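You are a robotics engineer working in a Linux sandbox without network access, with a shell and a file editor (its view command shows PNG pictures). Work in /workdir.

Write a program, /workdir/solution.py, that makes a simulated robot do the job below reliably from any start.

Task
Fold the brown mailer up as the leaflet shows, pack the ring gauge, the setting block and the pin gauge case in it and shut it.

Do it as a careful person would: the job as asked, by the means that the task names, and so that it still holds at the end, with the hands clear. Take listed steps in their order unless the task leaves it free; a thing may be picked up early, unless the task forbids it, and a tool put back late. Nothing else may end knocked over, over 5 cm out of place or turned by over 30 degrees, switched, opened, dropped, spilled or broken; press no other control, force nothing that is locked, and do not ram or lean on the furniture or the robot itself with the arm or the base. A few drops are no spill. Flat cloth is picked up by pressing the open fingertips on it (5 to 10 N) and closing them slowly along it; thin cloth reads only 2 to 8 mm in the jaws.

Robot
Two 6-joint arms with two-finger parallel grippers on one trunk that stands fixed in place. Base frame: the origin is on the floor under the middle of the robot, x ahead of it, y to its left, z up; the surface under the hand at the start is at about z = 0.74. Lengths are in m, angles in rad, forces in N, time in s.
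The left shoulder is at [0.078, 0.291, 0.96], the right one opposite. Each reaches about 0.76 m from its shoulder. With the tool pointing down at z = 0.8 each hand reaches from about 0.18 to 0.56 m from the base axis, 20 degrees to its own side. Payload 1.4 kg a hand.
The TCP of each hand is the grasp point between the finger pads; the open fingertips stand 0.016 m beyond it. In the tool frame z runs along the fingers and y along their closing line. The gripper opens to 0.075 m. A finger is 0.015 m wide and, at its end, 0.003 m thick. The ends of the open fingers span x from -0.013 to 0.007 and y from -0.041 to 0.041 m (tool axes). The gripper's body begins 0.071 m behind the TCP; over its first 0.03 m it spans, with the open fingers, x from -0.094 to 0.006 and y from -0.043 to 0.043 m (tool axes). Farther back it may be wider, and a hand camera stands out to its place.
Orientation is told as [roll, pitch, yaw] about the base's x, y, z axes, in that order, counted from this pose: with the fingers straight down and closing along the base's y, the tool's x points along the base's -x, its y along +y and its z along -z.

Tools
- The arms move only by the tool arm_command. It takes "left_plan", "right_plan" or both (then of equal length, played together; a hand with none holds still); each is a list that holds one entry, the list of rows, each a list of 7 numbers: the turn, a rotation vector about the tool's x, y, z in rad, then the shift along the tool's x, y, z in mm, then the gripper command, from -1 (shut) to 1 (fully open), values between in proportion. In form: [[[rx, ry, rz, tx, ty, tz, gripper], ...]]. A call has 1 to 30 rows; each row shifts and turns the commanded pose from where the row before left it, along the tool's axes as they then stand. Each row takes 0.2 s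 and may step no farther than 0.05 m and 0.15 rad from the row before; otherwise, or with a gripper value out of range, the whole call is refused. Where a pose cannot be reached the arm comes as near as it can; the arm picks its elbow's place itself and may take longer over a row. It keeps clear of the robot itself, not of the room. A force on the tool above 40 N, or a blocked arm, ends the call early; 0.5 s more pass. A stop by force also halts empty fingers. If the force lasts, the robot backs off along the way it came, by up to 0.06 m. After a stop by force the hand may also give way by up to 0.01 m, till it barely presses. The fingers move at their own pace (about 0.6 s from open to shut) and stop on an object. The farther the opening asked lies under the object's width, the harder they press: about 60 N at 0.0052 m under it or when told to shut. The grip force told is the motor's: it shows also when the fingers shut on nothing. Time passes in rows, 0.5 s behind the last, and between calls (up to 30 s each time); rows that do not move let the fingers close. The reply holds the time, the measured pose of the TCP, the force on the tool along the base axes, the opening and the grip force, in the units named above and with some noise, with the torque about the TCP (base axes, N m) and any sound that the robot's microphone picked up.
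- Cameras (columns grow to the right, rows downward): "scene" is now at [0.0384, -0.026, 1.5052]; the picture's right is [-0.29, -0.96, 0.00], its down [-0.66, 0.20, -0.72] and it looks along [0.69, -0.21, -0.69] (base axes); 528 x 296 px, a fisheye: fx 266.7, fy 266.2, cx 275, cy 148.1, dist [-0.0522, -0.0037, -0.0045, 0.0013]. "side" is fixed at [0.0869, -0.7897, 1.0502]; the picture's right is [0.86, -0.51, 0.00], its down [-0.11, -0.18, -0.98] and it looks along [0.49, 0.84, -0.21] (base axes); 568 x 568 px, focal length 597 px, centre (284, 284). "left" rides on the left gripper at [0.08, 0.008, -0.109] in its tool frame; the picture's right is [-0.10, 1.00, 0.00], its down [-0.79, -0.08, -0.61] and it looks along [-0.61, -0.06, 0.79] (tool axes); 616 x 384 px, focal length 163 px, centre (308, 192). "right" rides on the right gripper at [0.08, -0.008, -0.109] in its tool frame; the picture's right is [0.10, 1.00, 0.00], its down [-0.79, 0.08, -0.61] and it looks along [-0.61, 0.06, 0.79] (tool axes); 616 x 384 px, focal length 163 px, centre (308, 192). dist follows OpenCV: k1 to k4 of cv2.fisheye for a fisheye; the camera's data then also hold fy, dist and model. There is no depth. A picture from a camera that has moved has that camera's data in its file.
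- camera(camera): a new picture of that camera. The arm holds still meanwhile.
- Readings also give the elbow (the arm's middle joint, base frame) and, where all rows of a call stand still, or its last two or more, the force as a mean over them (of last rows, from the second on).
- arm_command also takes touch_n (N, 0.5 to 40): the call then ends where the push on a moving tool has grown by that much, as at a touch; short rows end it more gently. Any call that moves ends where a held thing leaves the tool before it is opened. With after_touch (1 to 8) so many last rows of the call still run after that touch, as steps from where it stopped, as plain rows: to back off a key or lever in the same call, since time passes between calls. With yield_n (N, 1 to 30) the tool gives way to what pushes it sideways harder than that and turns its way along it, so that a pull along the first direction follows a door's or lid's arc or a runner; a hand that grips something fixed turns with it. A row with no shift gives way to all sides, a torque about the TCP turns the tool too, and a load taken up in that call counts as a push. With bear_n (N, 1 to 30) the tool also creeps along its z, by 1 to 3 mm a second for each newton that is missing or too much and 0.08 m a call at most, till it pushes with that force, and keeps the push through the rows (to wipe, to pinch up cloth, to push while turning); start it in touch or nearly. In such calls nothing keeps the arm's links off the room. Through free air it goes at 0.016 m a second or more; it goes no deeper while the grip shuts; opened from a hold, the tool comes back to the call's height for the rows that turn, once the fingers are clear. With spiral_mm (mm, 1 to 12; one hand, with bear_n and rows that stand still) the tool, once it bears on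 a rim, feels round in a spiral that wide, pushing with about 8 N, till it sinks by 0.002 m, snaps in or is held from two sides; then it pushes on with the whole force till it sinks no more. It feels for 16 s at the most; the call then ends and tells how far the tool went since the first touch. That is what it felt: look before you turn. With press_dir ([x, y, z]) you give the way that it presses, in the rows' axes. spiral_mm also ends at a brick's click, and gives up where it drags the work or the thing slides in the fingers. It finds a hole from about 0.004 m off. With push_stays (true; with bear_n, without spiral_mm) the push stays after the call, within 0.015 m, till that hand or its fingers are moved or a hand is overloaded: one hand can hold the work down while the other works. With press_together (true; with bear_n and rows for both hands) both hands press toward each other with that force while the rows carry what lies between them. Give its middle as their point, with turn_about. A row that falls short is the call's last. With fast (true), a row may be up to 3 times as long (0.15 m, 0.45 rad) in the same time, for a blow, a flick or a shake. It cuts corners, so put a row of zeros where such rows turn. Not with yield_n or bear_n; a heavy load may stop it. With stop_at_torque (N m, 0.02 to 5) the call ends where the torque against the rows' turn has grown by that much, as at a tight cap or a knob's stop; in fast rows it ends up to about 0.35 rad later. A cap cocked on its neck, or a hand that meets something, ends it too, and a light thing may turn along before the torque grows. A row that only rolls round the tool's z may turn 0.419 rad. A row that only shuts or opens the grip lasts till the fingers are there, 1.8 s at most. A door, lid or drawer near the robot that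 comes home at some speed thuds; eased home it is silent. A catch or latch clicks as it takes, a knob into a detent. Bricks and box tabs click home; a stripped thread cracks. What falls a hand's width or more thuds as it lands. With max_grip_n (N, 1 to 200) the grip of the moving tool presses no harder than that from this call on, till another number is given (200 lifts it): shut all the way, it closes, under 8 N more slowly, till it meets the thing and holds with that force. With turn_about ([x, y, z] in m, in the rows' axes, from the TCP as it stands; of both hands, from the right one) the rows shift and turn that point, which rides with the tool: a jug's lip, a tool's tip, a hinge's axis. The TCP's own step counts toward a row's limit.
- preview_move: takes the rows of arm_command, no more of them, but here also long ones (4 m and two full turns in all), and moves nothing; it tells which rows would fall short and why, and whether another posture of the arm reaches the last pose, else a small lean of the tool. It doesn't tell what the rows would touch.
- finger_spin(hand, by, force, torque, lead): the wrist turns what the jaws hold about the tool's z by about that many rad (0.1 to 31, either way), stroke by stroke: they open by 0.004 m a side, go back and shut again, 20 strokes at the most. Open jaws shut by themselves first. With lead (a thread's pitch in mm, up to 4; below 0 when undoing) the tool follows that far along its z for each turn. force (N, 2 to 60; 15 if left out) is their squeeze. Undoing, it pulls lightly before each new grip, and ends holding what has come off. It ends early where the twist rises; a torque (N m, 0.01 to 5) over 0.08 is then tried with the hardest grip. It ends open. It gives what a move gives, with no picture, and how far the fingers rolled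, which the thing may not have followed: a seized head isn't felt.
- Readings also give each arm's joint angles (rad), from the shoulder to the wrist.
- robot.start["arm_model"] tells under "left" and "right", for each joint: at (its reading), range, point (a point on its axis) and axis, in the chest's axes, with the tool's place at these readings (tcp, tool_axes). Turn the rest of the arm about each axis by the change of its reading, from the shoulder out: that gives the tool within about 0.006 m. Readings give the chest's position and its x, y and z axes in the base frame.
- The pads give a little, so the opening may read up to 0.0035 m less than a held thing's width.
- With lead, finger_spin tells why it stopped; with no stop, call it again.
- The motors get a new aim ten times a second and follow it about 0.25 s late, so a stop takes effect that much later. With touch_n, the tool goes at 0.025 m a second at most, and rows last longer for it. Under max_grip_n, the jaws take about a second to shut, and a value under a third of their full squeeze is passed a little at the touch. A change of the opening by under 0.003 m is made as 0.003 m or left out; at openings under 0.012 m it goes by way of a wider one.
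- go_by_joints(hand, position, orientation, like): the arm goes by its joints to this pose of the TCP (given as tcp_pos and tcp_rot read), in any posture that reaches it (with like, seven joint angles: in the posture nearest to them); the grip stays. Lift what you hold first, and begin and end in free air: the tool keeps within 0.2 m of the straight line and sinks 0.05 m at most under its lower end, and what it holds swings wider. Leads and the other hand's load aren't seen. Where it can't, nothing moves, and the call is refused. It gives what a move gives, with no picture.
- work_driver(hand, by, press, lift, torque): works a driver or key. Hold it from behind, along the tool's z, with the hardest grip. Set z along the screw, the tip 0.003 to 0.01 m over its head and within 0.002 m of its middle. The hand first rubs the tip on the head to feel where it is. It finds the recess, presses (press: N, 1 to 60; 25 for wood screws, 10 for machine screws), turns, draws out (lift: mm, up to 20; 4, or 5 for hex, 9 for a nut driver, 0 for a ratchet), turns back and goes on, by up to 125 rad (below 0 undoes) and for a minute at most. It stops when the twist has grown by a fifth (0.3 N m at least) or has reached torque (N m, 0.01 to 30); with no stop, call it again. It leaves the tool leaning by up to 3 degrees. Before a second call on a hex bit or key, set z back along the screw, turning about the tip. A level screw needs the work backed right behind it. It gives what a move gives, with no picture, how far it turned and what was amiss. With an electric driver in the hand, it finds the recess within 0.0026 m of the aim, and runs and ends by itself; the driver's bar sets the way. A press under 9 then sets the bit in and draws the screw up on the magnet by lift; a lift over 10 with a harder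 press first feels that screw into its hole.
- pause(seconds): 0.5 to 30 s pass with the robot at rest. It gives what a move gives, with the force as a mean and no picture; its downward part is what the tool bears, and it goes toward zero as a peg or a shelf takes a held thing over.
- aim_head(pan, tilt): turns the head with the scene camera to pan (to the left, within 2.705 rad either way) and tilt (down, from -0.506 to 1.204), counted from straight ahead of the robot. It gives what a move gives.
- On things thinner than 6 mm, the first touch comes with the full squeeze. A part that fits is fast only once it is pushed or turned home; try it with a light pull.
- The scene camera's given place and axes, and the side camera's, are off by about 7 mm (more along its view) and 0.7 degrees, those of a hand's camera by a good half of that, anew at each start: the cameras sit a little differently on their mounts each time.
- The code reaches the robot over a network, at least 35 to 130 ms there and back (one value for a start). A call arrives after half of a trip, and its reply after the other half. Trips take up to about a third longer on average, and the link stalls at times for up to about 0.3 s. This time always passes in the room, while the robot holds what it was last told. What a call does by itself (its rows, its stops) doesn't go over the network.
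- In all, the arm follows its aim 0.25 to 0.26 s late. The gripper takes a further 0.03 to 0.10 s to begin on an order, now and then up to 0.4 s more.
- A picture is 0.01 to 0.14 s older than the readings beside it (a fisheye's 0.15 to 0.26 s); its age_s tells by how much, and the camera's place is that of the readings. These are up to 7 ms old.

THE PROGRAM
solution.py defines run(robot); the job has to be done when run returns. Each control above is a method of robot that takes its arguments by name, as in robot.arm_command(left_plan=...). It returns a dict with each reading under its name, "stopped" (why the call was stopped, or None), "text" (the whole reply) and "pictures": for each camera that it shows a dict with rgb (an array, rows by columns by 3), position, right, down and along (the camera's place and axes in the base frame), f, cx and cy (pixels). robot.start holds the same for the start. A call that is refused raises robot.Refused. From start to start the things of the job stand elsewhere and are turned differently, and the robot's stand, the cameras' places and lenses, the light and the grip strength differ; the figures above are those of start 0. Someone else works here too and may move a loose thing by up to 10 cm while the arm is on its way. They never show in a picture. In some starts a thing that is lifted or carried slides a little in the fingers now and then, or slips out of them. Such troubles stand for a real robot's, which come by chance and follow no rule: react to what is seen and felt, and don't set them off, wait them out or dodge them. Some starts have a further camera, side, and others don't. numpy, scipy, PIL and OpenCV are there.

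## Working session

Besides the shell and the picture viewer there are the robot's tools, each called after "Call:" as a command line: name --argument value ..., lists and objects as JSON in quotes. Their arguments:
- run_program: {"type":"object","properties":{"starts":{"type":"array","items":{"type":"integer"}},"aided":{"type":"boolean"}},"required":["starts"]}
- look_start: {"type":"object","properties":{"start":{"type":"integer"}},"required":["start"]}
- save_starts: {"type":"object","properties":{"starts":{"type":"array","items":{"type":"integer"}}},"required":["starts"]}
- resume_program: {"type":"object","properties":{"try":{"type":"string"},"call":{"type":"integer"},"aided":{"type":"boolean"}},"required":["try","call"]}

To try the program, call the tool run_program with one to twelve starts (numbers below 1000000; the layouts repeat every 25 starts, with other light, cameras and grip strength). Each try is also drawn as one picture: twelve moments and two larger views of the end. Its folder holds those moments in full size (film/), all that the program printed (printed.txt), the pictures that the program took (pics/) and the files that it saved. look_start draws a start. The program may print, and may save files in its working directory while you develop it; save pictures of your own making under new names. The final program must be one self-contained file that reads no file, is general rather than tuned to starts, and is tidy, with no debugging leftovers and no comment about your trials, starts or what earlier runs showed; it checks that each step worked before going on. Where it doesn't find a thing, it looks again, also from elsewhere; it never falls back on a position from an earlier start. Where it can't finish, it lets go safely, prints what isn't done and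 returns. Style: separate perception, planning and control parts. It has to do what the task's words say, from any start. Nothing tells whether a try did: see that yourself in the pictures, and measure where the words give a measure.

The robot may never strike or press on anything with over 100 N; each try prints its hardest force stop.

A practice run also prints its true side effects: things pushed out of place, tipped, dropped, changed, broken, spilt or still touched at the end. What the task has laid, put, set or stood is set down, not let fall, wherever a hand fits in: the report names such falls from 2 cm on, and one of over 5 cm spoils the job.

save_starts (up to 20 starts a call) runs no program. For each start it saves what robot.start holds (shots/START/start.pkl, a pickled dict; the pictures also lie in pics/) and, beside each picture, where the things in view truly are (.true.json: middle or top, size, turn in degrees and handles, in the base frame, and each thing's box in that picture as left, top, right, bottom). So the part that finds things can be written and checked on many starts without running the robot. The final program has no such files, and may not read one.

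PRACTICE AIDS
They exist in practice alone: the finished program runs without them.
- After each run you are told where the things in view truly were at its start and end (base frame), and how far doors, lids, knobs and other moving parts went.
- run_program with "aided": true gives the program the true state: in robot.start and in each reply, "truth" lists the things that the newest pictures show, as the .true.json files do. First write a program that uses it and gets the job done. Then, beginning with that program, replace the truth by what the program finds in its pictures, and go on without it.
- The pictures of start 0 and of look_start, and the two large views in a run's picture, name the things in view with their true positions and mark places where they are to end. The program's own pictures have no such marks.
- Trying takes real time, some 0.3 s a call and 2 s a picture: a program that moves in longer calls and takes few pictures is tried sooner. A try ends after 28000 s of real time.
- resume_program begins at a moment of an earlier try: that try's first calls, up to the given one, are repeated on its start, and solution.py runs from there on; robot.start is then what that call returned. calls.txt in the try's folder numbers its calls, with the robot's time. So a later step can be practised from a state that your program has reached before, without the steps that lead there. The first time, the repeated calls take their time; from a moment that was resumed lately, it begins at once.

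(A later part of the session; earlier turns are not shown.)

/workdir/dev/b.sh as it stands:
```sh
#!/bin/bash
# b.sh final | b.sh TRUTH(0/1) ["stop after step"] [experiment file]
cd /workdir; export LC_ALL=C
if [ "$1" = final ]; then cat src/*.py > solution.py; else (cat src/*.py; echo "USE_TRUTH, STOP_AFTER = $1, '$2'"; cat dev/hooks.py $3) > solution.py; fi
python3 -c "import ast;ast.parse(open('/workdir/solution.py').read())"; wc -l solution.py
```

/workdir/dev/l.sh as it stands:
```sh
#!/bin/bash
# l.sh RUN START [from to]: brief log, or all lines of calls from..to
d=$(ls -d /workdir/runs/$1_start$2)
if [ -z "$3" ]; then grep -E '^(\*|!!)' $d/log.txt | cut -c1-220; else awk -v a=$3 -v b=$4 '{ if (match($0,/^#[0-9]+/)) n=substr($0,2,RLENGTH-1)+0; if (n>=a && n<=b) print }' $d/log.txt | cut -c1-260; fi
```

View /workdir/runs/125_start105/film.png

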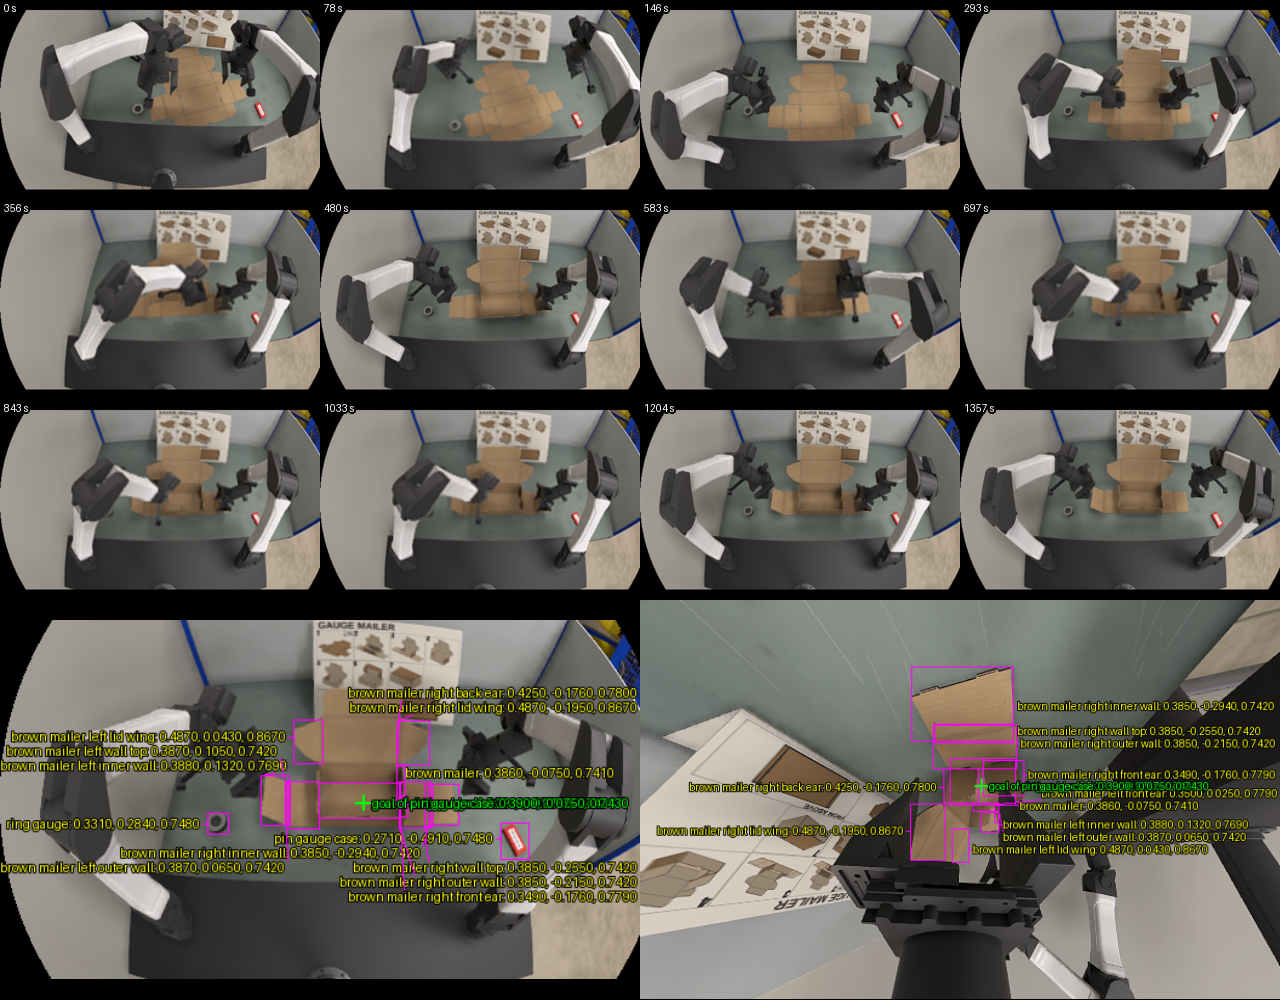

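```bash
cd /workdir && head -c 1500 runs/125_start105/calls.txt; echo; grep -n -i 'stop' runs/125_start105/calls.txt | head; awk '$0 ~ /./' runs/125_start105/calls.txt | sed -n 250,345p | cut -c1-150; cat dev/hooks.py
```

```text
1 1.2 s aim_head
2 4.0 s arm_command
3 4.2 s camera
4 8.3 s arm_command
5 8.4 s camera
6 10.6 s arm_command
7 10.8 s camera
8 13.6 s arm_command
9 13.7 s camera
10 16.7 s arm_command
11 16.9 s camera
12 21.3 s arm_command
13 21.4 s camera
14 24.2 s arm_command
15 24.5 s camera
16 26.7 s arm_command
17 26.9 s camera
18 28.9 s arm_command
19 29.1 s camera
20 31.6 s arm_command
21 31.7 s camera
22 35.8 s arm_command
23 38.1 s arm_command
24 38.2 s camera
25 40.7 s arm_command
26 40.8 s camera
27 43.8 s arm_command
28 43.9 s camera
29 47.0 s arm_command
30 47.2 s camera
31 51.8 s arm_command
32 52.0 s camera
33 54.9 s arm_command
34 55.0 s camera
35 57.5 s arm_command
36 57.6 s camera
37 60.0 s arm_command
38 60.1 s camera
39 62.7 s arm_command
40 62.8 s camera
41 67.0 s arm_command
42 67.8 s arm_command
43 68.0 s camera
44 69.9 s arm_command
45 70.0 s camera
46 71.0 s arm_command
47 71.1 s camera
48 72.1 s arm_command
49 72.2 s camera
50 75.8 s arm_command
51 76.0 s camera
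52 77.6 s arm_command
53 78.6 s arm_command
54 79.5 s arm_command
55 82.2 s arm_command
56 83.2 s arm_command
57 84.1 s arm_command
58 87.0 s arm_command
59 88.3 s arm_command
60 89.3 s arm_command
61 90.4 s arm_command
62 92.7 s arm_command
63 95.6 s arm_command
64 98.2 s arm_command
65 98.4 s camera
66 102.3 s arm_command
67 102.5 s camera
68 104.3 s arm_command
69 105.6 s arm_command
70 106.5 s arm_command
71 109.7 s arm_command
72 110.8 s arm_command
73 111.7 s arm_command
74 114.7 s arm_command
75 115.7 s
250 519.8 s camera
251 520.0 s camera
252 526.4 s arm_command
253 527.9 s arm_command
254 534.6 s arm_command
255 541.3 s arm_command
256 544.2 s arm_command
257 549.0 s arm_command
258 550.3 s arm_command
259 552.4 s arm_command
260 552.5 s camera
261 552.7 s camera
262 552.9 s camera
263 558.2 s arm_command
264 561.6 s arm_command
265 564.7 s arm_command
266 568.8 s arm_command
267 571.5 s arm_command
268 574.0 s arm_command
269 575.8 s arm_command
270 578.3 s arm_command
271 582.7 s arm_command
272 584.4 s arm_command
273 586.6 s arm_command
274 589.4 s arm_command
275 591.8 s arm_command
276 593.5 s arm_command
277 596.2 s arm_command
278 598.3 s arm_command
279 598.4 s camera
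280 598.6 s camera
281 598.8 s camera
282 602.9 s arm_command
283 605.9 s arm_command
284 608.2 s arm_command
285 611.9 s arm_command
286 616.5 s arm_command
287 619.8 s arm_command
288 622.5 s arm_command
289 627.2 s arm_command
290 627.3 s camera
291 627.5 s camera
292 627.6 s camera
293 630.6 s arm_command
294 633.5 s arm_command
295 637.3 s arm_command
296 637.5 s camera
297 637.6 s camera
298 637.8 s camera
299 640.8 s arm_command
300 642.9 s arm_command
301 646.4 s arm_command
302 649.9 s arm_command
303 655.0 s arm_command
304 658.0 s arm_command
305 661.7 s arm_command
306 661.8 s camera
307 662.0 s camera
308 662.2 s camera
309 666.2 s arm_command
310 667.6 s arm_command
311 673.5 s arm_command
312 676.5 s arm_command
313 680.6 s arm_command
314 682.1 s arm_command
315 684.1 s arm_command
316 686.4 s arm_command
317 691.1 s arm_command
318 693.1 s arm_command
319 697.4 s arm_command
320 699.7 s arm_command
321 704.1 s arm_command
322 706.4 s arm_command
323 710.9 s arm_command
324 713.2 s arm_command
325 717.2 s arm_command
326 719.5 s arm_command
327 723.8 s arm_command
328 726.2 s arm_command
329 730.5 s arm_command
330 732.8 s arm_command
331 736.9 s arm_command
332 739.2 s arm_command
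333 743.7 s arm_command
334 745.9 s arm_command
335 750.0 s arm_command
336 752.3 s arm_command
337 756.5 s arm_command
338 758.8 s arm_command
339 763.3 s arm_command
340 765.8 s arm_command
341 770.1 s arm_command
342 772.4 s arm_command
343 776.8 s arm_command
344 784.1 s arm_command
345 788.2 s arm_command


# ---- development hooks (never part of the final program) ----
import pickle, glob, os, sys, time, traceback
FINE = False; RENAMED = {'fold the right ears in': 'fold the ears in'}
LOG = open('log.txt', 'w')
def say(*a): print(*a, file=LOG, flush=True)
TRUE = {'front wall': 'front', 'back wall': 'back', 'lid': 'lid', 'tuck flap': 'tuck'}
SHORT = {'front': 'F', 'back': 'B', 'lid': 'Lid', 'tuck': 'T'}
for _s in SIDE:
    for _t, _n, _k in [('front ear', 'front ear', 'fe'), ('back ear', 'back ear', 'be'), ('outer wall', 'outer', 'o'), ('wall top', 'ridge', 't'), ('inner wall', 'inner', 'i'), ('lid wing', 'wing', 'w')]:
        TRUE[f'{_s} {_t}'] = f'{_s} {_n}'; SHORT[f'{_s} {_n}'] = _s[0].upper() + _k
def things(tr): return tr['things'] if isinstance(tr, dict) else tr
def ints(v): return '(' + ' '.join('%.0f' % (x + 0.0) for x in np.round(v) + 0.0) + ')'
def enc(v):
    if isinstance(v, tuple) and hasattr(v, '_fields'): return ('@', type(v).__name__, [enc(x) for x in v])
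    if isinstance(v, dict): return {k: enc(x) for k, x in v.items()}
    if isinstance(v, (list, tuple)): return type(v)(enc(x) for x in v)
    return v
def dec(v):
    if isinstance(v, tuple) and len(v) == 3 and isinstance(v[0], str) and v[0] == '@': return globals()[v[1]](*[dec(x) for x in v[2]])
    if isinstance(v, dict): return {k: dec(x) for k, x in v.items()}
    if isinstance(v, (list, tuple)): return type(v)(dec(x) for x in v)
    return v
def fields(o, skip): return {k: enc(v) for k, v in o.__dict__.items() if k not in skip and not callable(v)}

class Spy:
    def __init__(s, robot):
        s.robot, s.start, s.Refused = robot, robot.start, robot.Refused
        s.n = 0; s.ang = {}; s.when = {}; s.true = None; s.items = {}; s.G = None; s.shown = {}; s.pics = []; s.job = None; s.z = (0, 0)
        s.see(robot.start)
    def pose(s): return flat_pose((s.G or TABLE).then(flat_frame(*s.true)))
    def item(s, name):
        t = s.items[name]; return (s.G or TABLE).then(Frame(to_table(t['centre']) - [0, 0, 8], turn(2, t['yaw'])))
    def see(s, r):
        if not r.get('truth'): return ''
        T = {t['name']: t for t in things(r['truth'])}; out = []
        for n, k in TRUE.items():
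            if 'brown mailer ' + n in T: s.ang[k] = T['brown mailer ' + n]['now']; s.when[k] = s.n
        s.items.update({n: T[n] for n in GAUGES if n in T})
        m = T.get('brown mailer'); now = {SHORT[k]: ('%.1f' % v if FINE else '%.0f' % (round(v) + 0.0)) for k, v in s.ang.items()}
        if m:
            s.true = vec(m['centre'][0] * 1000, m['centre'][1] * 1000, (m['yaw'] + 180) % 180 - 90)
            now['box'] = ints(s.pose()) + ('' if m['tilt'] < 1 else 't%.0f' % m['tilt'])
        now.update({n.split()[0]: ints([*s.item(n).p, t['yaw'], t['tilt']]) for n, t in s.items.items()})
        out = ['%s=%s' % (k, v) for k, v in now.items() if s.shown.get(k, '0') != v]; s.shown = now
        return '   >> ' + ' '.join(out) if out else ''
    def __getattr__(s, name):
        def call(**k):
            try: r = getattr(s.robot, name)(**k)
            except s.Refused as e: say('!! refused', name, e); raise
            finally: s.n += 1
            news = s.see(r); s.last = r
            if name == 'arm_command':
                line = ''
                for h in SIDE:
                    if h + '_plan' in k:
                        A = s.job.hands.arms[h]; box = s.job.box or TABLE; tip = A.true_tcp(r).point(FINGERTIP)
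                        tilt = np.degrees(Rotation.from_matrix(box.R.T @ A.true_tcp(r).R @ A.aim.R.T @ box.R).as_rotvec())
                        line += ' | %s%d %s e%s F%s w%.0f' % (h[0], len(k[h + '_plan'][0]), ints(box.local(A.aim.tip)), ints((tip - A.aim.tip) @ box.R), ints(r[h + '_wrist_force']), 1000 * r[h + '_width']) + (' a' + ints(tilt) if np.abs(tilt).max() > 2.5 else '')
                say('#%d' % s.n + line + news)
                odd = [l for l in r['text'].split('\n') if l and not l.startswith(('time', 'left_', 'right_', 'chest', 'head pan', 'left joints', 'right joints', 'truth', 'stops so far'))]
                if odd or r['stopped']: say('!! #%d' % s.n, [o[:140] for o in odd])
            elif name == 'camera':
                if news: say('#%d pic %s' % (s.n, k['camera']) + news)
                s.pics.append(dict(n=s.n, cam=k['camera'], pic=r['pictures'][k['camera']], reply={a: b for a, b in {**s.job.hands.reply, **r}.items() if a != 'pictures'}))
            return r
        return call

class DevJob(Job):
    def __init__(s, robot):
        super().__init__(robot); robot.job = s; s.looks = []
    def survey(s):
        super().survey(); spy = s.robot
        if spy.true is not None: spy.G = s.box.then(flat_frame(*spy.true).inverse())
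        say('* blank', ints(flat_pose(s.box)), 'bench', ints(s.bench), 'places', *[ints(flat_pose(p)) for p in s.places], 'offsets', *[ints(o) for o in s.calibration.offsets.values()])
    def look(s, expected=None, **k):
        spy = s.robot; before = dict(box=enc(s.box), angles=dict(s.angles), expected=expected, first=len(spy.pics), kw=k); t = time.time()
        result = super().look(expected, **k); line = '* look #%d %.0fs' % (spy.n, time.time() - t)
        if spy.true is not None:
            line += ' box %s err%s' % (ints(spy.pose()), ints(flat_pose(s.box) - spy.pose()))
            line += ''.join(' %s=%.0f/%s' % (SHORT[n], s.angles[n], '%.0f' % spy.ang.get(n, 0) + '?' * (spy.when.get(n, 0) < spy.n - 2)) for n in FLAT if n in (expected or {}) or abs(s.angles[n] - spy.ang.get(n, 0)) > 8)
            s.looks.append(dict(before, last=len(spy.pics), pose=spy.pose(), true=dict(spy.ang), fresh=[n for n in FLAT if spy.when.get(n, 0) >= spy.n - 2], n=spy.n, step=s.step_name, items={n: enc(spy.item(n)) for n in spy.items}))
            if USE_TRUTH: s.box = flat_frame(*spy.pose()); s.angles.update({n: a for n, a in spy.ang.items() if spy.when[n] >= spy.n - 2})
        else: line += ' box %s' % ints(flat_pose(s.box)) + ''.join(' %s=%.0f' % (SHORT[n], s.angles[n]) for n in expected or {})
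        say(line); return result
    def locate(s, name, *a, **k):
        result = super().locate(name, *a, **k); spy = s.robot
        if name in spy.items and name in s.gauges: say('* locate', name, ints(flat_pose(s.gauges[name])), 'err', ints((flat_pose(s.gauges[name]) - flat_pose(spy.item(name)) + [0, 0, 90]) % [1e9, 1e9, 180] * [0, 0, 1] - [0, 0, 90] + (s.gauges[name].p - spy.item(name).p) * [1, 1, 0]))
        return result
    def seek_in_tray(s, name, camera):
        found = super().seek_in_tray(name, camera); spy = s.robot
        if found or camera != 'scene': say('* tray', camera, name, found and ints(flat_pose(s.box.inverse().then(found))), 'true', name in spy.items and ints(flat_pose(flat_frame(*spy.pose()).inverse().then(spy.item(name)))))
        return found
    def state(s):
        spy = s.robot
        return dict(job=fields(s, ('robot', 'calibration', 'hands', 'looks')), cal=fields(s.calibration, ('sights',)), hands=fields(s.hands, ('robot', 'reply', 'arms')),
                    arms={h: fields(A, ('calibration',)) for h, A in s.hands.arms.items()}, spy=fields(spy, ('robot', 'start', 'Refused', 'pics', 'job', 'last')),
                    time=s.hands.reply['time'], q=np.r_[s.hands.reply['left_joint angles'], s.hands.reply['right_joint angles']])
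    def restore(s, st):
        s.__dict__.update(dec(st['job'])); s.calibration.__dict__.update(dec(st['cal'])); s.hands.__dict__.update(dec(st['hands'])); s.robot.__dict__.update(dec(st['spy']))
        for h, A in s.hands.arms.items(): A.__dict__.update(dec(st['arms'][h]))

_print = print
def print(*a, **k):
    _print(*a, **k)
    if 'file' not in k: say('* PRINT', *a)

def run(robot):
    spy = Spy(robot); job = DevJob(spy); states = []; first = 0; t0 = time.time()
    if robot.start['time'] > 0:
        q = np.r_[robot.start['left_joint angles'], robot.start['right_joint angles']]
        for f in sorted(glob.glob('/workdir/runs/*/marks.pkl'))[::-1]:
            found = [st for st in pickle.load(open(f, 'rb')) if abs((st['time'] or robot.start['time']) - robot.start['time']) < 15 and np.abs(st['q'] - q).max() < 0.004]
            if found: job.restore(found[-1]); first = [n for n, _ in job.steps()].index(RENAMED.get(found[-1]['done'], found[-1]['done'])) + 1; say('* restored', f, first); break
        else: raise RuntimeError('no state')
    try:
        for name, step in [('experiment', lambda: experiment(job))] if 'experiment' in globals() else job.steps()[first:]:
            job.step_name = name; say('* == %s (resume at %d; %.0f s real)' % (name, spy.n, time.time() - t0))
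            try: step()
            except (Trouble, robot.Refused) as trouble:
                print(f'Could not {name}: {trouble}'); job.picture('scene'); job.give_up() if hasattr(job, 'give_up') else job.recover(); return
            states.append(dict(job.state(), done=name))
            if name == STOP_AFTER: break
        print('DONE')
    except Exception: say('* CRASH', traceback.format_exc()); raise
    finally:
        say('* end', spy.n, ' '.join('%s=%.0f' % (SHORT[k], v) for k, v in spy.ang.items()))
        pickle.dump(states, open('marks.pkl', 'wb'))
        pickle.dump(dict(pics=spy.pics, looks=job.looks, cal=fields(job.calibration, ('sights',))), open('looks.pkl', 'wb'))
TRIES, MISHAPS = 3, 2
```

```bash
cd /workdir && ls runs/125_start105/pics | grep png | tr '\n' ' '; grep -n 'go_by' runs/125_start{102,103,105,109,110}/calls.txt; dev/b.sh 0
```

```text
000_left.png 000_right.png 000_scene.png 000_side.png 003_scene.png 005_left.png 008_left.png 010_left.png 013_left.png 015_left.png 018_left.png 020_left.png 022_left.png 025_left.png 029_right.png 031_right.png 034_right.png 036_right.png 039_right.png 041_right.png 044_right.png 046_right.png 049_right.png 053_scene.png 055_scene.png 057_scene.png 059_scene.png 061_left.png 079_scene.png 081_left.png 099_scene.png 100_scene.png 105_scene.png 107_scene.png 109_scene.png 111_scene.png 114_scene.png 126_scene.png 127_left.png 128_right.png 131_scene.png 149_scene.png 150_left.png 151_right.png 163_scene.png 164_left.png 165_right.png 168_scene.png 178_scene.png 179_left.png 180_right.png 183_scene.png 187_scene.png 189_scene.png 191_scene.png 194_scene.png 195_scene.png 196_left.png 197_right.png 210_scene.png 211_left.png 212_right.png 215_scene.png 226_scene.png 227_left.png 228_right.png 242_scene.png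 243_left.png 244_right.png 254_scene.png 255_left.png 256_right.png 266_scene.png 267_left.png 268_right.png 271_scene.png 283_scene.png 284_left.png 285_right.png 295_scene.png 296_left.png 297_right.png 315_scene.png 316_left.png 317_right.png 326_scene.png 327_left.png 328_right.png 332_scene.png 333_left.png 334_right.png 342_scene.png 343_left.png 344_right.png 388_scene.png 389_left.png 390_right.png 433_scene.png 434_left.png 435_right.png 478_scene.png 479_left.png 480_right.png 527_scene.png 528_left.png 529_right.png 577_scene.png 578_left.png 579_right.png runs/125_start102/calls.txt:100:100 153.7 s go_by_joints
runs/125_start102/calls.txt:101:101 154.4 s go_by_joints
runs/125_start102/calls.txt:346:346 736.1 s go_by_joints
runs/125_start102/calls.txt:347:347 736.8 s go_by_joints
runs/125_start103/calls.txt:96:96 152.1 s go_by_joints
runs/125_start103/calls.txt:97:97 152.8 s go_by_joints
runs/125_start105/calls.txt:116:116 192.9 s go_by_joints
runs/125_start105/calls.txt:117:117 193.8 s go_by_joints
runs/125_start105/calls.txt:447:447 1096.5 s go_by_joints
runs/125_start105/calls.txt:448:448 1097.4 s go_by_joints
runs/125_start105/calls.txt:507:507 1275.4 s go_by_joints
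runs/125_start105/calls.txt:508:508 1276.2 s go_by_joints
runs/125_start109/calls.txt:114:114 178.5 s go_by_joints
runs/125_start109/calls.txt:115:115 179.3 s go_by_joints
runs/125_start109/calls.txt:485:485 996.3 s go_by_joints
runs/125_start109/calls.txt:486:486 997.1 s go_by_joints
runs/125_start110/calls.txt:114:114 180.7 s go_by_joints
runs/125_start110/calls.txt:115:115 181.5 s go_by_joints
runs/125_start110/calls.txt:140:140 226.8 s go_by_joints
runs/125_start110/calls.txt:141:141 227.7 s go_by_joints
runs/125_start110/calls.txt:157:157 260.1 s go_by_joints
runs/125_start110/calls.txt:158:158 260.9 s go_by_joints
2178 solution.py
```

Call:
run_program --starts '[105,110,103,102]' --aided true

```text
start 105: the program ran to its end; ended at 1101 s after 504 calls; force stops 1, the hardest at 40 N; side effects: none; picture: runs/126_start105/film.png
truly, at the start (base frame, m): brown mailer middle [0.328, -0.159, 0.741], turned -73.0 degrees; ring gauge middle [0.256, 0.138, 0.748], turned -80.0 degrees; brown mailer inside top [0.331, -0.158, 0.743], turned -73.0 degrees; setting block middle [0.552, 0.188, 0.748], turned -123.0 degrees; pin gauge case middle [0.271, -0.491, 0.748], turned 21.0 degrees; brown mailer left inner wall middle [0.265, 0.051, 0.741], turned to 0.0 degrees (shut 90.0, open 0.0); brown mailer left wall top middle [0.276, 0.014, 0.741], turned to 0.0 degrees (shut 90.0, open 0.0); brown mailer left outer wall middle [0.288, -0.025, 0.741], turned to -0.0 degrees (shut 90.0, open 0.0); brown mailer right front ear middle [0.271, -0.309, 0.741], turned to -0.0 degrees (shut 90.0, open 0.0); brown mailer right outer wall middle [0.367, -0.293, 0.741], turned to 0.0 degrees (shut 90.0, open 0.0); brown mailer front wall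 middle [0.234, -0.187, 0.741], turned to 0.0 degrees (shut 90.0, open 0.0); brown mailer right wall top middle [0.379, -0.331, 0.741], turned to 0.0 degrees (shut 90.0, open 0.0); brown mailer left front ear middle [0.199, -0.064, 0.741], turned to -0.0 degrees (shut 90.0, open 0.0); brown mailer left back ear middle [0.384, -0.009, 0.741], turned to 0.0 degrees (shut 90.0, open 0.0); brown mailer right inner wall middle [0.39, -0.369, 0.741], turned to 0.0 degrees (shut 90.0, open 0.0); brown mailer right back ear middle [0.457, -0.254, 0.741], turned to 0.0 degrees (shut 90.0, open 0.0)
truly, at the end (base frame, m): brown mailer middle [0.382, -0.075, 0.741], turned -91.0 degrees; ring gauge middle [0.382, -0.026, 0.751], turned -24.0 degrees; brown mailer inside top [0.386, -0.075, 0.743], turned -91.0 degrees; setting block middle [0.379, -0.077, 0.751], turned -180.0 degrees; pin gauge case middle [0.375, -0.125, 0.751], turned 0.0 degrees; brown mailer right wall top middle [0.38, -0.175, 0.815], turned to 90.1 degrees (shut 90.0, open 0.0); brown mailer left wall top middle [0.384, 0.025, 0.814], turned to 91.4 degrees (shut 90.0, open 0.0); brown mailer right outer wall middle [0.38, -0.179, 0.778], turned to 89.6 degrees (shut 90.0, open 0.0); brown mailer right inner wall middle [0.381, -0.172, 0.779], turned to 89.4 degrees (shut 90.0, open 0.0); brown mailer right front ear middle [0.346, -0.175, 0.777], turned to 89.6 degrees (shut 90.0, open 0.0); brown mailer right back ear middle [0.414, -0.176, 0.776], turned to 89.6 degrees (shut 90.0, open 0.0); brown mailer left outer wall middle [0.384, 0.028, 0.778], turned to 89.6 degrees (shut 90.0, open 0.0); brown mailer right lid wing middle [0.382, -0.162, 0.785], turned to 100.8 degrees (shut 90.0, open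 0.0); brown mailer left inner wall middle [0.384, 0.021, 0.778], turned to 88.1 degrees (shut 90.0, open 0.0); brown mailer left lid wing middle [0.386, 0.017, 0.785], turned to 89.2 degrees (shut 90.0, open 0.0); brown mailer left back ear middle [0.418, 0.024, 0.776], turned to 89.6 degrees (shut 90.0, open 0.0)
truly, parts that move: brown mailer left inner wall turns from 90 (shut) to 0 (open) degrees: 0 at the start, 0 to 105.9 on the way, 88.1 at the end; brown mailer left wall top turns from 90 (shut) to 0 (open) degrees: 0 at the start, -0.9 to 94.5 on the way, 91.4 at the end; brown mailer left outer wall turns from 90 (shut) to 0 (open) degrees: -0 at the start, -0 to 90.3 on the way, 89.6 at the end; brown mailer right front ear turns from 90 (shut) to 0 (open) degrees: -0 at the start, -14.5 to 172 on the way, 89.6 at the end; brown mailer right outer wall turns from 90 (shut) to 0 (open) degrees: 0 at the start, -5.1 to 90.3 on the way, 89.6 at the end; brown mailer front wall turns from 90 (shut) to 0 (open) degrees: 0 at the start, 0 to 143.2 on the way, 89.4 at the end; brown mailer right wall top turns from 90 (shut) to 0 (open) degrees: 0 at the start, -0.9 to 99.7 on the way, 90.1 at the end; brown mailer left front ear turns from 90 (shut) to 0 (open) degrees: -0 at the start, -14.5 to 172 on the way, 89.5 at the end
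Trying again: a move fell short: stopped in row 3 (right hand): the force on the tool passed its limit at 40 N (the readings are from after the stop); the commanded pose is now the measured one
DONE

start 110: the program ran to its end; ended at 1099 s after 522 calls; force stops 0; side effects: none; picture: runs/126_start110/film.png
truly, at the start (base frame, m): brown mailer middle [0.293, 0.013, 0.741], turned -104.0 degrees; ring gauge middle [0.48, 0.149, 0.748], turned -7.0 degrees; brown mailer inside top [0.297, 0.012, 0.743], turned -104.0 degrees; setting block middle [0.461, 0.264, 0.748], turned -179.0 degrees; pin gauge case middle [0.285, -0.409, 0.748], turned 144.0 degrees; brown mailer right back ear middle [0.357, -0.133, 0.741], turned to 0.0 degrees (shut 90.0, open 0.0); brown mailer right wall top middle [0.251, -0.161, 0.741], turned to 0.0 degrees (shut 90.0, open 0.0); brown mailer right outer wall middle [0.26, -0.123, 0.741], turned to -0.0 degrees (shut 90.0, open 0.0); brown mailer right inner wall middle [0.242, -0.2, 0.741], turned to 0.0 degrees (shut 90.0, open 0.0); brown mailer right lid wing middle [0.454, -0.148, 0.741], turned to 0.0 degrees (shut 90.0, open 0.0); brown mailer back wall middle [0.389, -0.01, 0.741], turned to -0.0 degrees (shut 90.0, open 0.0); brown mailer right front ear middle [0.169, -0.088, 0.741], turned to -0.0 degrees (shut 90.0, open 0.0); brown mailer lid middle [0.482, -0.032, 0.741], turned to -0.0 degrees (shut 90.0, open 0.0); brown mailer left inner wall middle [0.344, 0.226, 0.741], turned to 0.0 degrees (shut 90.0, open 0.0); brown mailer front wall middle [0.198, 0.036, 0.741], turned to 0.0 degrees (shut 90.0, open 0.0); brown mailer tuck flap middle [0.572, -0.054, 0.741], turned to -0.0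 degrees (shut 90.0, open 0.0)
truly, at the end (base frame, m): brown mailer middle [0.379, -0.003, 0.741], turned -95.0 degrees; ring gauge middle [0.372, 0.047, 0.751], turned -8.0 degrees; brown mailer inside top [0.383, -0.003, 0.743], turned -95.0 degrees; setting block middle [0.376, -0.004, 0.751], turned 178.0 degrees; pin gauge case middle [0.371, -0.05, 0.751], turned 177.0 degrees; brown mailer left wall top middle [0.387, 0.097, 0.814], turned to 92.8 degrees (shut 90.0, open 0.0); brown mailer right wall top middle [0.37, -0.102, 0.814], turned to 92.2 degrees (shut 90.0, open 0.0); brown mailer left outer wall middle [0.388, 0.101, 0.778], turned to 89.6 degrees (shut 90.0, open 0.0); brown mailer right outer wall middle [0.37, -0.106, 0.778], turned to 89.6 degrees (shut 90.0, open 0.0); brown mailer left front ear middle [0.353, 0.1, 0.777], turned to 89.6 degrees (shut 90.0, open 0.0); brown mailer left inner wall middle [0.387, 0.093, 0.778], turned to 86.6 degrees (shut 90.0, open 0.0); brown mailer left lid wing middle [0.388, 0.089, 0.785], turned to 89.2 degrees (shut 90.0, open 0.0); brown mailer right front ear middle [0.336, -0.099, 0.777], turned to 89.6 degrees (shut 90.0, open 0.0); brown mailer left back ear middle [0.421, 0.094, 0.776], turned to 89.6 degrees (shut 90.0, open 0.0); brown mailer right inner wall middle [0.37, -0.099, 0.778], turned to 87.3 degrees (shut 90.0, open 0.0); brown mailer right back ear middle [0.403, -0.105, 0.776], turned to 89.6 degrees (shut 90.0, open 0.0)
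truly, parts that move: brown mailer right back ear turns from 90 (shut) to 0 (open) degrees: 0 at the start, -27.2 to 172 on the way, 89.6 at the end; brown mailer right wall top turns from 90 (shut) to 0 (open) degrees: 0 at the start, -0.8 to 99.9 on the way, 92.2 at the end; brown mailer right outer wall turns from 90 (shut) to 0 (open) degrees: -0 at the start, -5.6 to 90.3 on the way, 89.6 at the end; brown mailer right inner wall turns from 90 (shut) to 0 (open) degrees: 0 at the start, -0.8 to 108.7 on the way, 87.3 at the end; brown mailer right lid wing turns from 90 (shut) to 0 (open) degrees: 0 at the start, -0.5 to 172 on the way, 101 at the end; brown mailer back wall turns from 90 (shut) to 0 (open) degrees: -0 at the start, -0 to 147.3 on the way, 90.7 at the end; brown mailer right front ear turns from 90 (shut) to 0 (open) degrees: -0 at the start, -17.2 to 172 on the way, 89.6 at the end; brown mailer lid turns from 90 (shut) to 0 (open) degrees: -0 at the start, -42.9 to 91.5 on the way, 91.5 at the end
DONE

start 103: the program ran to its end; ended at 1010 s after 470 calls; force stops 0; side effects: none; picture: runs/126_start103/film.png
truly, at the start (base frame, m): brown mailer middle [0.349, -0.005, 0.741], turned -98.0 degrees; ring gauge middle [0.485, 0.337, 0.748], turned -25.0 degrees; brown mailer inside top [0.353, -0.005, 0.743], turned -98.0 degrees; setting block middle [0.506, 0.159, 0.748], turned 115.0 degrees; pin gauge case middle [0.476, -0.406, 0.748], turned 40.0 degrees; brown mailer left wall top middle [0.375, 0.173, 0.741], turned to 0.0 degrees (shut 90.0, open 0.0); brown mailer right outer wall middle [0.329, -0.143, 0.741], turned to -0.0 degrees (shut 90.0, open 0.0); brown mailer left inner wall middle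 [0.38, 0.212, 0.741], turned to 0.0 degrees (shut 90.0, open 0.0); brown mailer left outer wall middle [0.369, 0.134, 0.741], turned to 0.0 degrees (shut 90.0, open 0.0); brown mailer right wall top middle [0.323, -0.183, 0.741], turned to 0.0 degrees (shut 90.0, open 0.0); brown mailer right front ear middle [0.235, -0.117, 0.741], turned to -0.0 degrees (shut 90.0, open 0.0); brown mailer left front ear middle [0.271, 0.136, 0.741], turned to -0.0 degrees (shut 90.0, open 0.0); brown mailer right inner wall middle [0.317, -0.221, 0.741], turned to 0.0 degrees (shut 90.0, open 0.0); brown mailer right back ear middle [0.426, -0.145, 0.741], turned to 0.0 degrees (shut 90.0, open 0.0); brown mailer front wall middle [0.252, 0.009, 0.741], turned to 0.0 degrees (shut 90.0, open 0.0); brown mailer left back ear middle [0.463, 0.108, 0.741], turned to 0.0 degrees (shut 90.0, open 0.0)
truly, at the end (base frame, m): brown mailer middle [0.4, 0.003, 0.741], turned -92.0 degrees; ring gauge middle [0.396, 0.053, 0.751], turned -26.0 degrees; brown mailer inside top [0.404, 0.002, 0.743], turned -92.0 degrees; setting block middle [0.398, 0.0, 0.751], turned 178.0 degrees; pin gauge case middle [0.39, -0.047, 0.751], turned -1.0 degrees; brown mailer left wall top middle [0.404, 0.103, 0.814], turned to 91.6 degrees (shut 90.0, open 0.0); brown mailer right wall top middle [0.397, -0.098, 0.814], turned to 91.9 degrees (shut 90.0, open 0.0); brown mailer right outer wall middle [0.397, -0.101, 0.778], turned to 89.6 degrees (shut 90.0, open 0.0); brown mailer left outer wall middle [0.404, 0.106, 0.778], turned to 89.6 degrees (shut 90.0, open 0.0); brown mailer right front ear middle [0.363, -0.096, 0.777], turned to 89.6 degrees (shut 90.0, open 0.0); brown mailer left front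 ear middle [0.37, 0.104, 0.777], turned to 89.6 degrees (shut 90.0, open 0.0); brown mailer right inner wall middle [0.397, -0.094, 0.778], turned to 87.5 degrees (shut 90.0, open 0.0); brown mailer left inner wall middle [0.404, 0.099, 0.778], turned to 87.8 degrees (shut 90.0, open 0.0); brown mailer left lid wing middle [0.405, 0.095, 0.785], turned to 89.2 degrees (shut 90.0, open 0.0); brown mailer left back ear middle [0.437, 0.102, 0.776], turned to 89.6 degrees (shut 90.0, open 0.0); brown mailer right back ear middle [0.431, -0.099, 0.776], turned to 89.6 degrees (shut 90.0, open 0.0)
truly, parts that move: brown mailer left wall top turns from 90 (shut) to 0 (open) degrees: 0 at the start, -0.8 to 94.6 on the way, 91.6 at the end; brown mailer right outer wall turns from 90 (shut) to 0 (open) degrees: -0 at the start, -5.3 to 90.3 on the way, 89.6 at the end; brown mailer left inner wall turns from 90 (shut) to 0 (open) degrees: 0 at the start, 0 to 125.5 on the way, 87.8 at the end; brown mailer left outer wall turns from 90 (shut) to 0 (open) degrees: 0 at the start, -0.4 to 90.4 on the way, 89.6 at the end; brown mailer right wall top turns from 90 (shut) to 0 (open) degrees: 0 at the start, -0.8 to 99.4 on the way, 91.9 at the end; brown mailer right front ear turns from 90 (shut) to 0 (open) degrees: -0 at the start, -18.3 to 172 on the way, 89.6 at the end; brown mailer left front ear turns from 90 (shut) to 0 (open) degrees: -0 at the start, -18.3 to 172 on the way, 89.6 at the end; brown mailer right inner wall turns from 90 (shut) to 0 (open) degrees: 0 at the start, 0 to 105.2 on the way, 87.5 at the end
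DONE

start 102: the program ran to its end; ended at 890 s after 434 calls; force stops 0; side effects: none; picture: runs/126_start102/film.png
truly, at the start (base frame, m): brown mailer middle [0.389, 0.031, 0.741], turned -88.0 degrees; ring gauge middle [0.727, 0.368, 0.748], turned -105.0 degrees; brown mailer inside top [0.393, 0.031, 0.743], turned -88.0 degrees; setting block middle [0.535, 0.274, 0.748], turned 149.0 degrees; pin gauge case middle [0.511, -0.377, 0.748], turned -105.0 degrees; brown mailer right front ear middle [0.297, -0.1, 0.741], turned to -0.0 degrees (shut 90.0, open 0.0); brown mailer right outer wall middle [0.394, -0.109, 0.741], turned to -0.0 degrees (shut 90.0, open 0.0); brown mailer right wall top middle [0.396, -0.149, 0.741], turned to 0.0 degrees (shut 90.0, open 0.0); brown mailer right inner wall middle [0.397, -0.188, 0.741], turned to 0.0 degrees (shut 90.0, open 0.0); brown mailer front wall middle [0.292, 0.027, 0.741], turned to 0.0 degrees (shut 90.0, open 0.0); brown mailer left wall top middle [0.383, 0.211, 0.741], turned to 0.0 degrees (shut 90.0, open 0.0); brown mailer left inner wall middle [0.382, 0.25, 0.741], turned to 0.0 degrees (shut 90.0, open 0.0); brown mailer left outer wall middle [0.385, 0.171, 0.741], turned to 0.0 degrees (shut 90.0, open 0.0); brown mailer left front ear middle [0.288, 0.155, 0.741], turned to -0.0 degrees (shut 90.0, open 0.0); brown mailer right back ear middle [0.491, -0.093, 0.741], turned to 0.0 degrees (shut 90.0, open 0.0); brown mailer left back ear middle [0.482, 0.162, 0.741], turned to 0.0 degrees (shut 90.0, open 0.0)
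truly, at the end (base frame, m): brown mailer middle [0.384, -0.001, 0.741], turned -90.0 degrees; ring gauge middle [0.378, 0.048, 0.751], turned -98.0 degrees; brown mailer inside top [0.388, -0.001, 0.743], turned -90.0 degrees; setting block middle [0.382, -0.004, 0.751], turned 180.0 degrees; pin gauge case middle [0.562, -0.435, 0.748], turned -106.0 degrees; brown mailer left lid wing middle [0.469, 0.118, 0.87], turned to 2.3 degrees (shut 90.0, open 0.0); brown mailer left wall top middle [0.384, 0.099, 0.814], turned to 93.5 degrees (shut 90.0, open 0.0); brown mailer right wall top middle [0.384, -0.102, 0.814], turned to 92.9 degrees (shut 90.0, open 0.0); brown mailer right lid wing middle [0.469, -0.121, 0.87], turned to 0.8 degrees (shut 90.0, open 0.0); brown mailer left outer wall middle [0.384, 0.102, 0.778], turned to 89.6 degrees (shut 90.0, open 0.0); brown mailer right outer wall middle [0.384, -0.105, 0.778], turned to 89.6 degrees (shut 90.0, open 0.0); brown mailer left inner wall middle [0.384, 0.095, 0.778], turned to 86.0 degrees (shut 90.0, open 0.0); brown mailer left front ear middle [0.35, 0.099, 0.777], turned to 89.5 degrees (shut 90.0, open 0.0); brown mailer left back ear middle [0.419, 0.099, 0.777], turned to 89.5 degrees (shut 90.0, open 0.0); brown mailer right front ear middle [0.35, -0.101, 0.777], turned to 89.5 degrees (shut 90.0, open 0.0); brown mailer right inner wall middle [0.384, -0.098, 0.778], turned to 86.5 degrees (shut 90.0, open 0.0)
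truly, parts that move: brown mailer right front ear turns from 90 (shut) to 0 (open) degrees: -0 at the start, -17.7 to 172 on the way, 89.5 at the end; brown mailer right outer wall turns from 90 (shut) to 0 (open) degrees: -0 at the start, -5.5 to 90.3 on the way, 89.6 at the end; brown mailer right wall top turns from 90 (shut) to 0 (open) degrees: 0 at the start, -1 to 98.9 on the way, 92.9 at the end; brown mailer right inner wall turns from 90 (shut) to 0 (open) degrees: 0 at the start, 0 to 106 on the way, 86.5 at the end; brown mailer front wall turns from 90 (shut) to 0 (open) degrees: 0 at the start, 0 to 144.2 on the way, 89.2 at the end; brown mailer left wall top turns from 90 (shut) to 0 (open) degrees: 0 at the start, -0.8 to 94.9 on the way, 93.5 at the end; brown mailer left inner wall turns from 90 (shut) to 0 (open) degrees: 0 at the start, 0 to 123.3 on the way, 86 at the end; brown mailer left outer wall turns from 90 (shut) to 0 (open) degrees: 0 at the start, -0.6 to 90.5 on the way, 89.6 at the end
Could not pack the pin gauge case: the pin gauge case could not be packed
```

```bash
cd /workdir && dev/l.sh 126 102 | sed -n '1,8p;/pack the pin/,$p'; awk '/pack the pin/{k=1} k' runs/126_start102/log.txt | cut -c1-200 | head -70
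```

```text
* == find the mailer (resume at 0; 0 s real)
* blank (387 35 3) bench (248 740 -604 596) places (335 0 0) (375 0 0) offsets (0 0 0 2 2 0) (2 -1 1 -2 2 0)
* == clear the gauges out of the way (resume at 43; 68 s real)
* locate pin gauge case (514 -370 75) err (-1 0 -1)
* locate setting block (528 281 144) err (-1 1 -6)
* locate ring gauge (717 374 0) err (-3 -3 -76)
* locate setting block (530 371 8) err (-2 -1 -1)
* look #66 1s box (387 35 3) err(2 2 0)
* == pack the pin gauge case (resume at 404; 1092 s real)
* locate pin gauge case (514 -370 75) err (-1 0 -1)
* locate pin gauge case (564 -427 75) err (-3 1 0)
* locate pin gauge case (564 -427 75) err (-3 1 0)
* locate pin gauge case (566 -427 75) err (-2 1 0)
* locate pin gauge case (566 -427 75) err (-2 1 0)
* locate pin gauge case (566 -427 73) err (-1 1 -2)
* PRINT Could not pack the pin gauge case: the pin gauge case could not be packed
* end 434 F=89 Lfe=90 Lbe=90 Lo=90 Lt=94 Li=86 Rfe=90 Rbe=90 Ro=90 Rt=93 Ri=86 Lw=2 B=89 Lid=-22 T=-0 Rw=1
* == pack the pin gauge case (resume at 404; 1092 s real)
#405 | l1 (-7 340 265) e(1 -2 -6) F(-2 0 -2) w0 | r1 (-17 -349 265) e(-1 -2 0) F(0 0 0) w0
* locate pin gauge case (514 -370 75) err (-1 0 -1)
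#408 | r16 (124 -389 64) e(-2 1 -1) F(1 -1 1) w70
#410 | r4 (130 -379 36) e(-3 2 -2) F(-1 0 1) w70   >> pin=(567 -428 0 -106 0)
#411 | r3 (134 -375 14) e(-3 2 -3) F(1 0 2) w70
#412 | r1 (135 -375 9) e(-5 2 -3) F(-2 0 2) w70
#413 | r9 (135 -375 21) e(-3 2 -2) F(-2 1 -1) w30
#414 | r6 (135 -375 9) e(0 2 1) F(-1 -1 1) w70
#415 | r5 (125 -399 131) e(-2 1 1) F(-1 1 -2) w70
#416 | l14 (-7 340 265) e(1 -1 -5) F(-2 1 -1) w0 | r14 (-17 -349 265) e(0 1 2) F(1 -1 0) w0
* locate pin gauge case (564 -427 75) err (-3 1 0)
#418 | l1 (-7 340 265) e(1 -1 -5) F(-1 -1 -1) w0 | r1 (-17 -349 265) e(0 1 2) F(1 -1 -1) w0
* locate pin gauge case (564 -427 75) err (-3 1 0)
#421 | l1 (-7 340 265) e(1 -1 -5) F(-1 0 -1) w0 | r1 (-17 -349 265) e(0 1 2) F(1 -1 -1) w0
* locate pin gauge case (566 -427 75) err (-2 1 0)
#424 | l1 (-7 340 265) e(1 -1 -5) F(-1 0 -1) w0 | r1 (-17 -349 265) e(0 1 2) F(1 -1 0) w0
* locate pin gauge case (566 -427 75) err (-2 1 0)
#427 | l1 (-7 340 265) e(2 -1 -5) F(-2 0 0) w0 | r1 (-17 -349 265) e(0 1 3) F(2 -1 -1) w0
* locate pin gauge case (566 -427 73) err (-1 1 -2)
* PRINT Could not pack the pin gauge case: the pin gauge case could not be packed
#431 | l2 (-6 339 261) e(2 -2 -5) F(-1 0 0) w11
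#432 | l13 (3 240 120) e(-4 -2 -7) F(-3 1 0) w70
#433 | r2 (-17 -348 269) e(-1 1 2) F(0 0 -3) w11
#434 | r13 (-3 -240 120) e(-4 1 -5) F(0 0 1) w70
* end 434 F=89 Lfe=90 Lbe=90 Lo=90 Lt=94 Li=86 Rfe=90 Rbe=90 Ro=90 Rt=93 Ri=86 Lw=2 B=89 Lid=-22 T=-0 Rw=1
```

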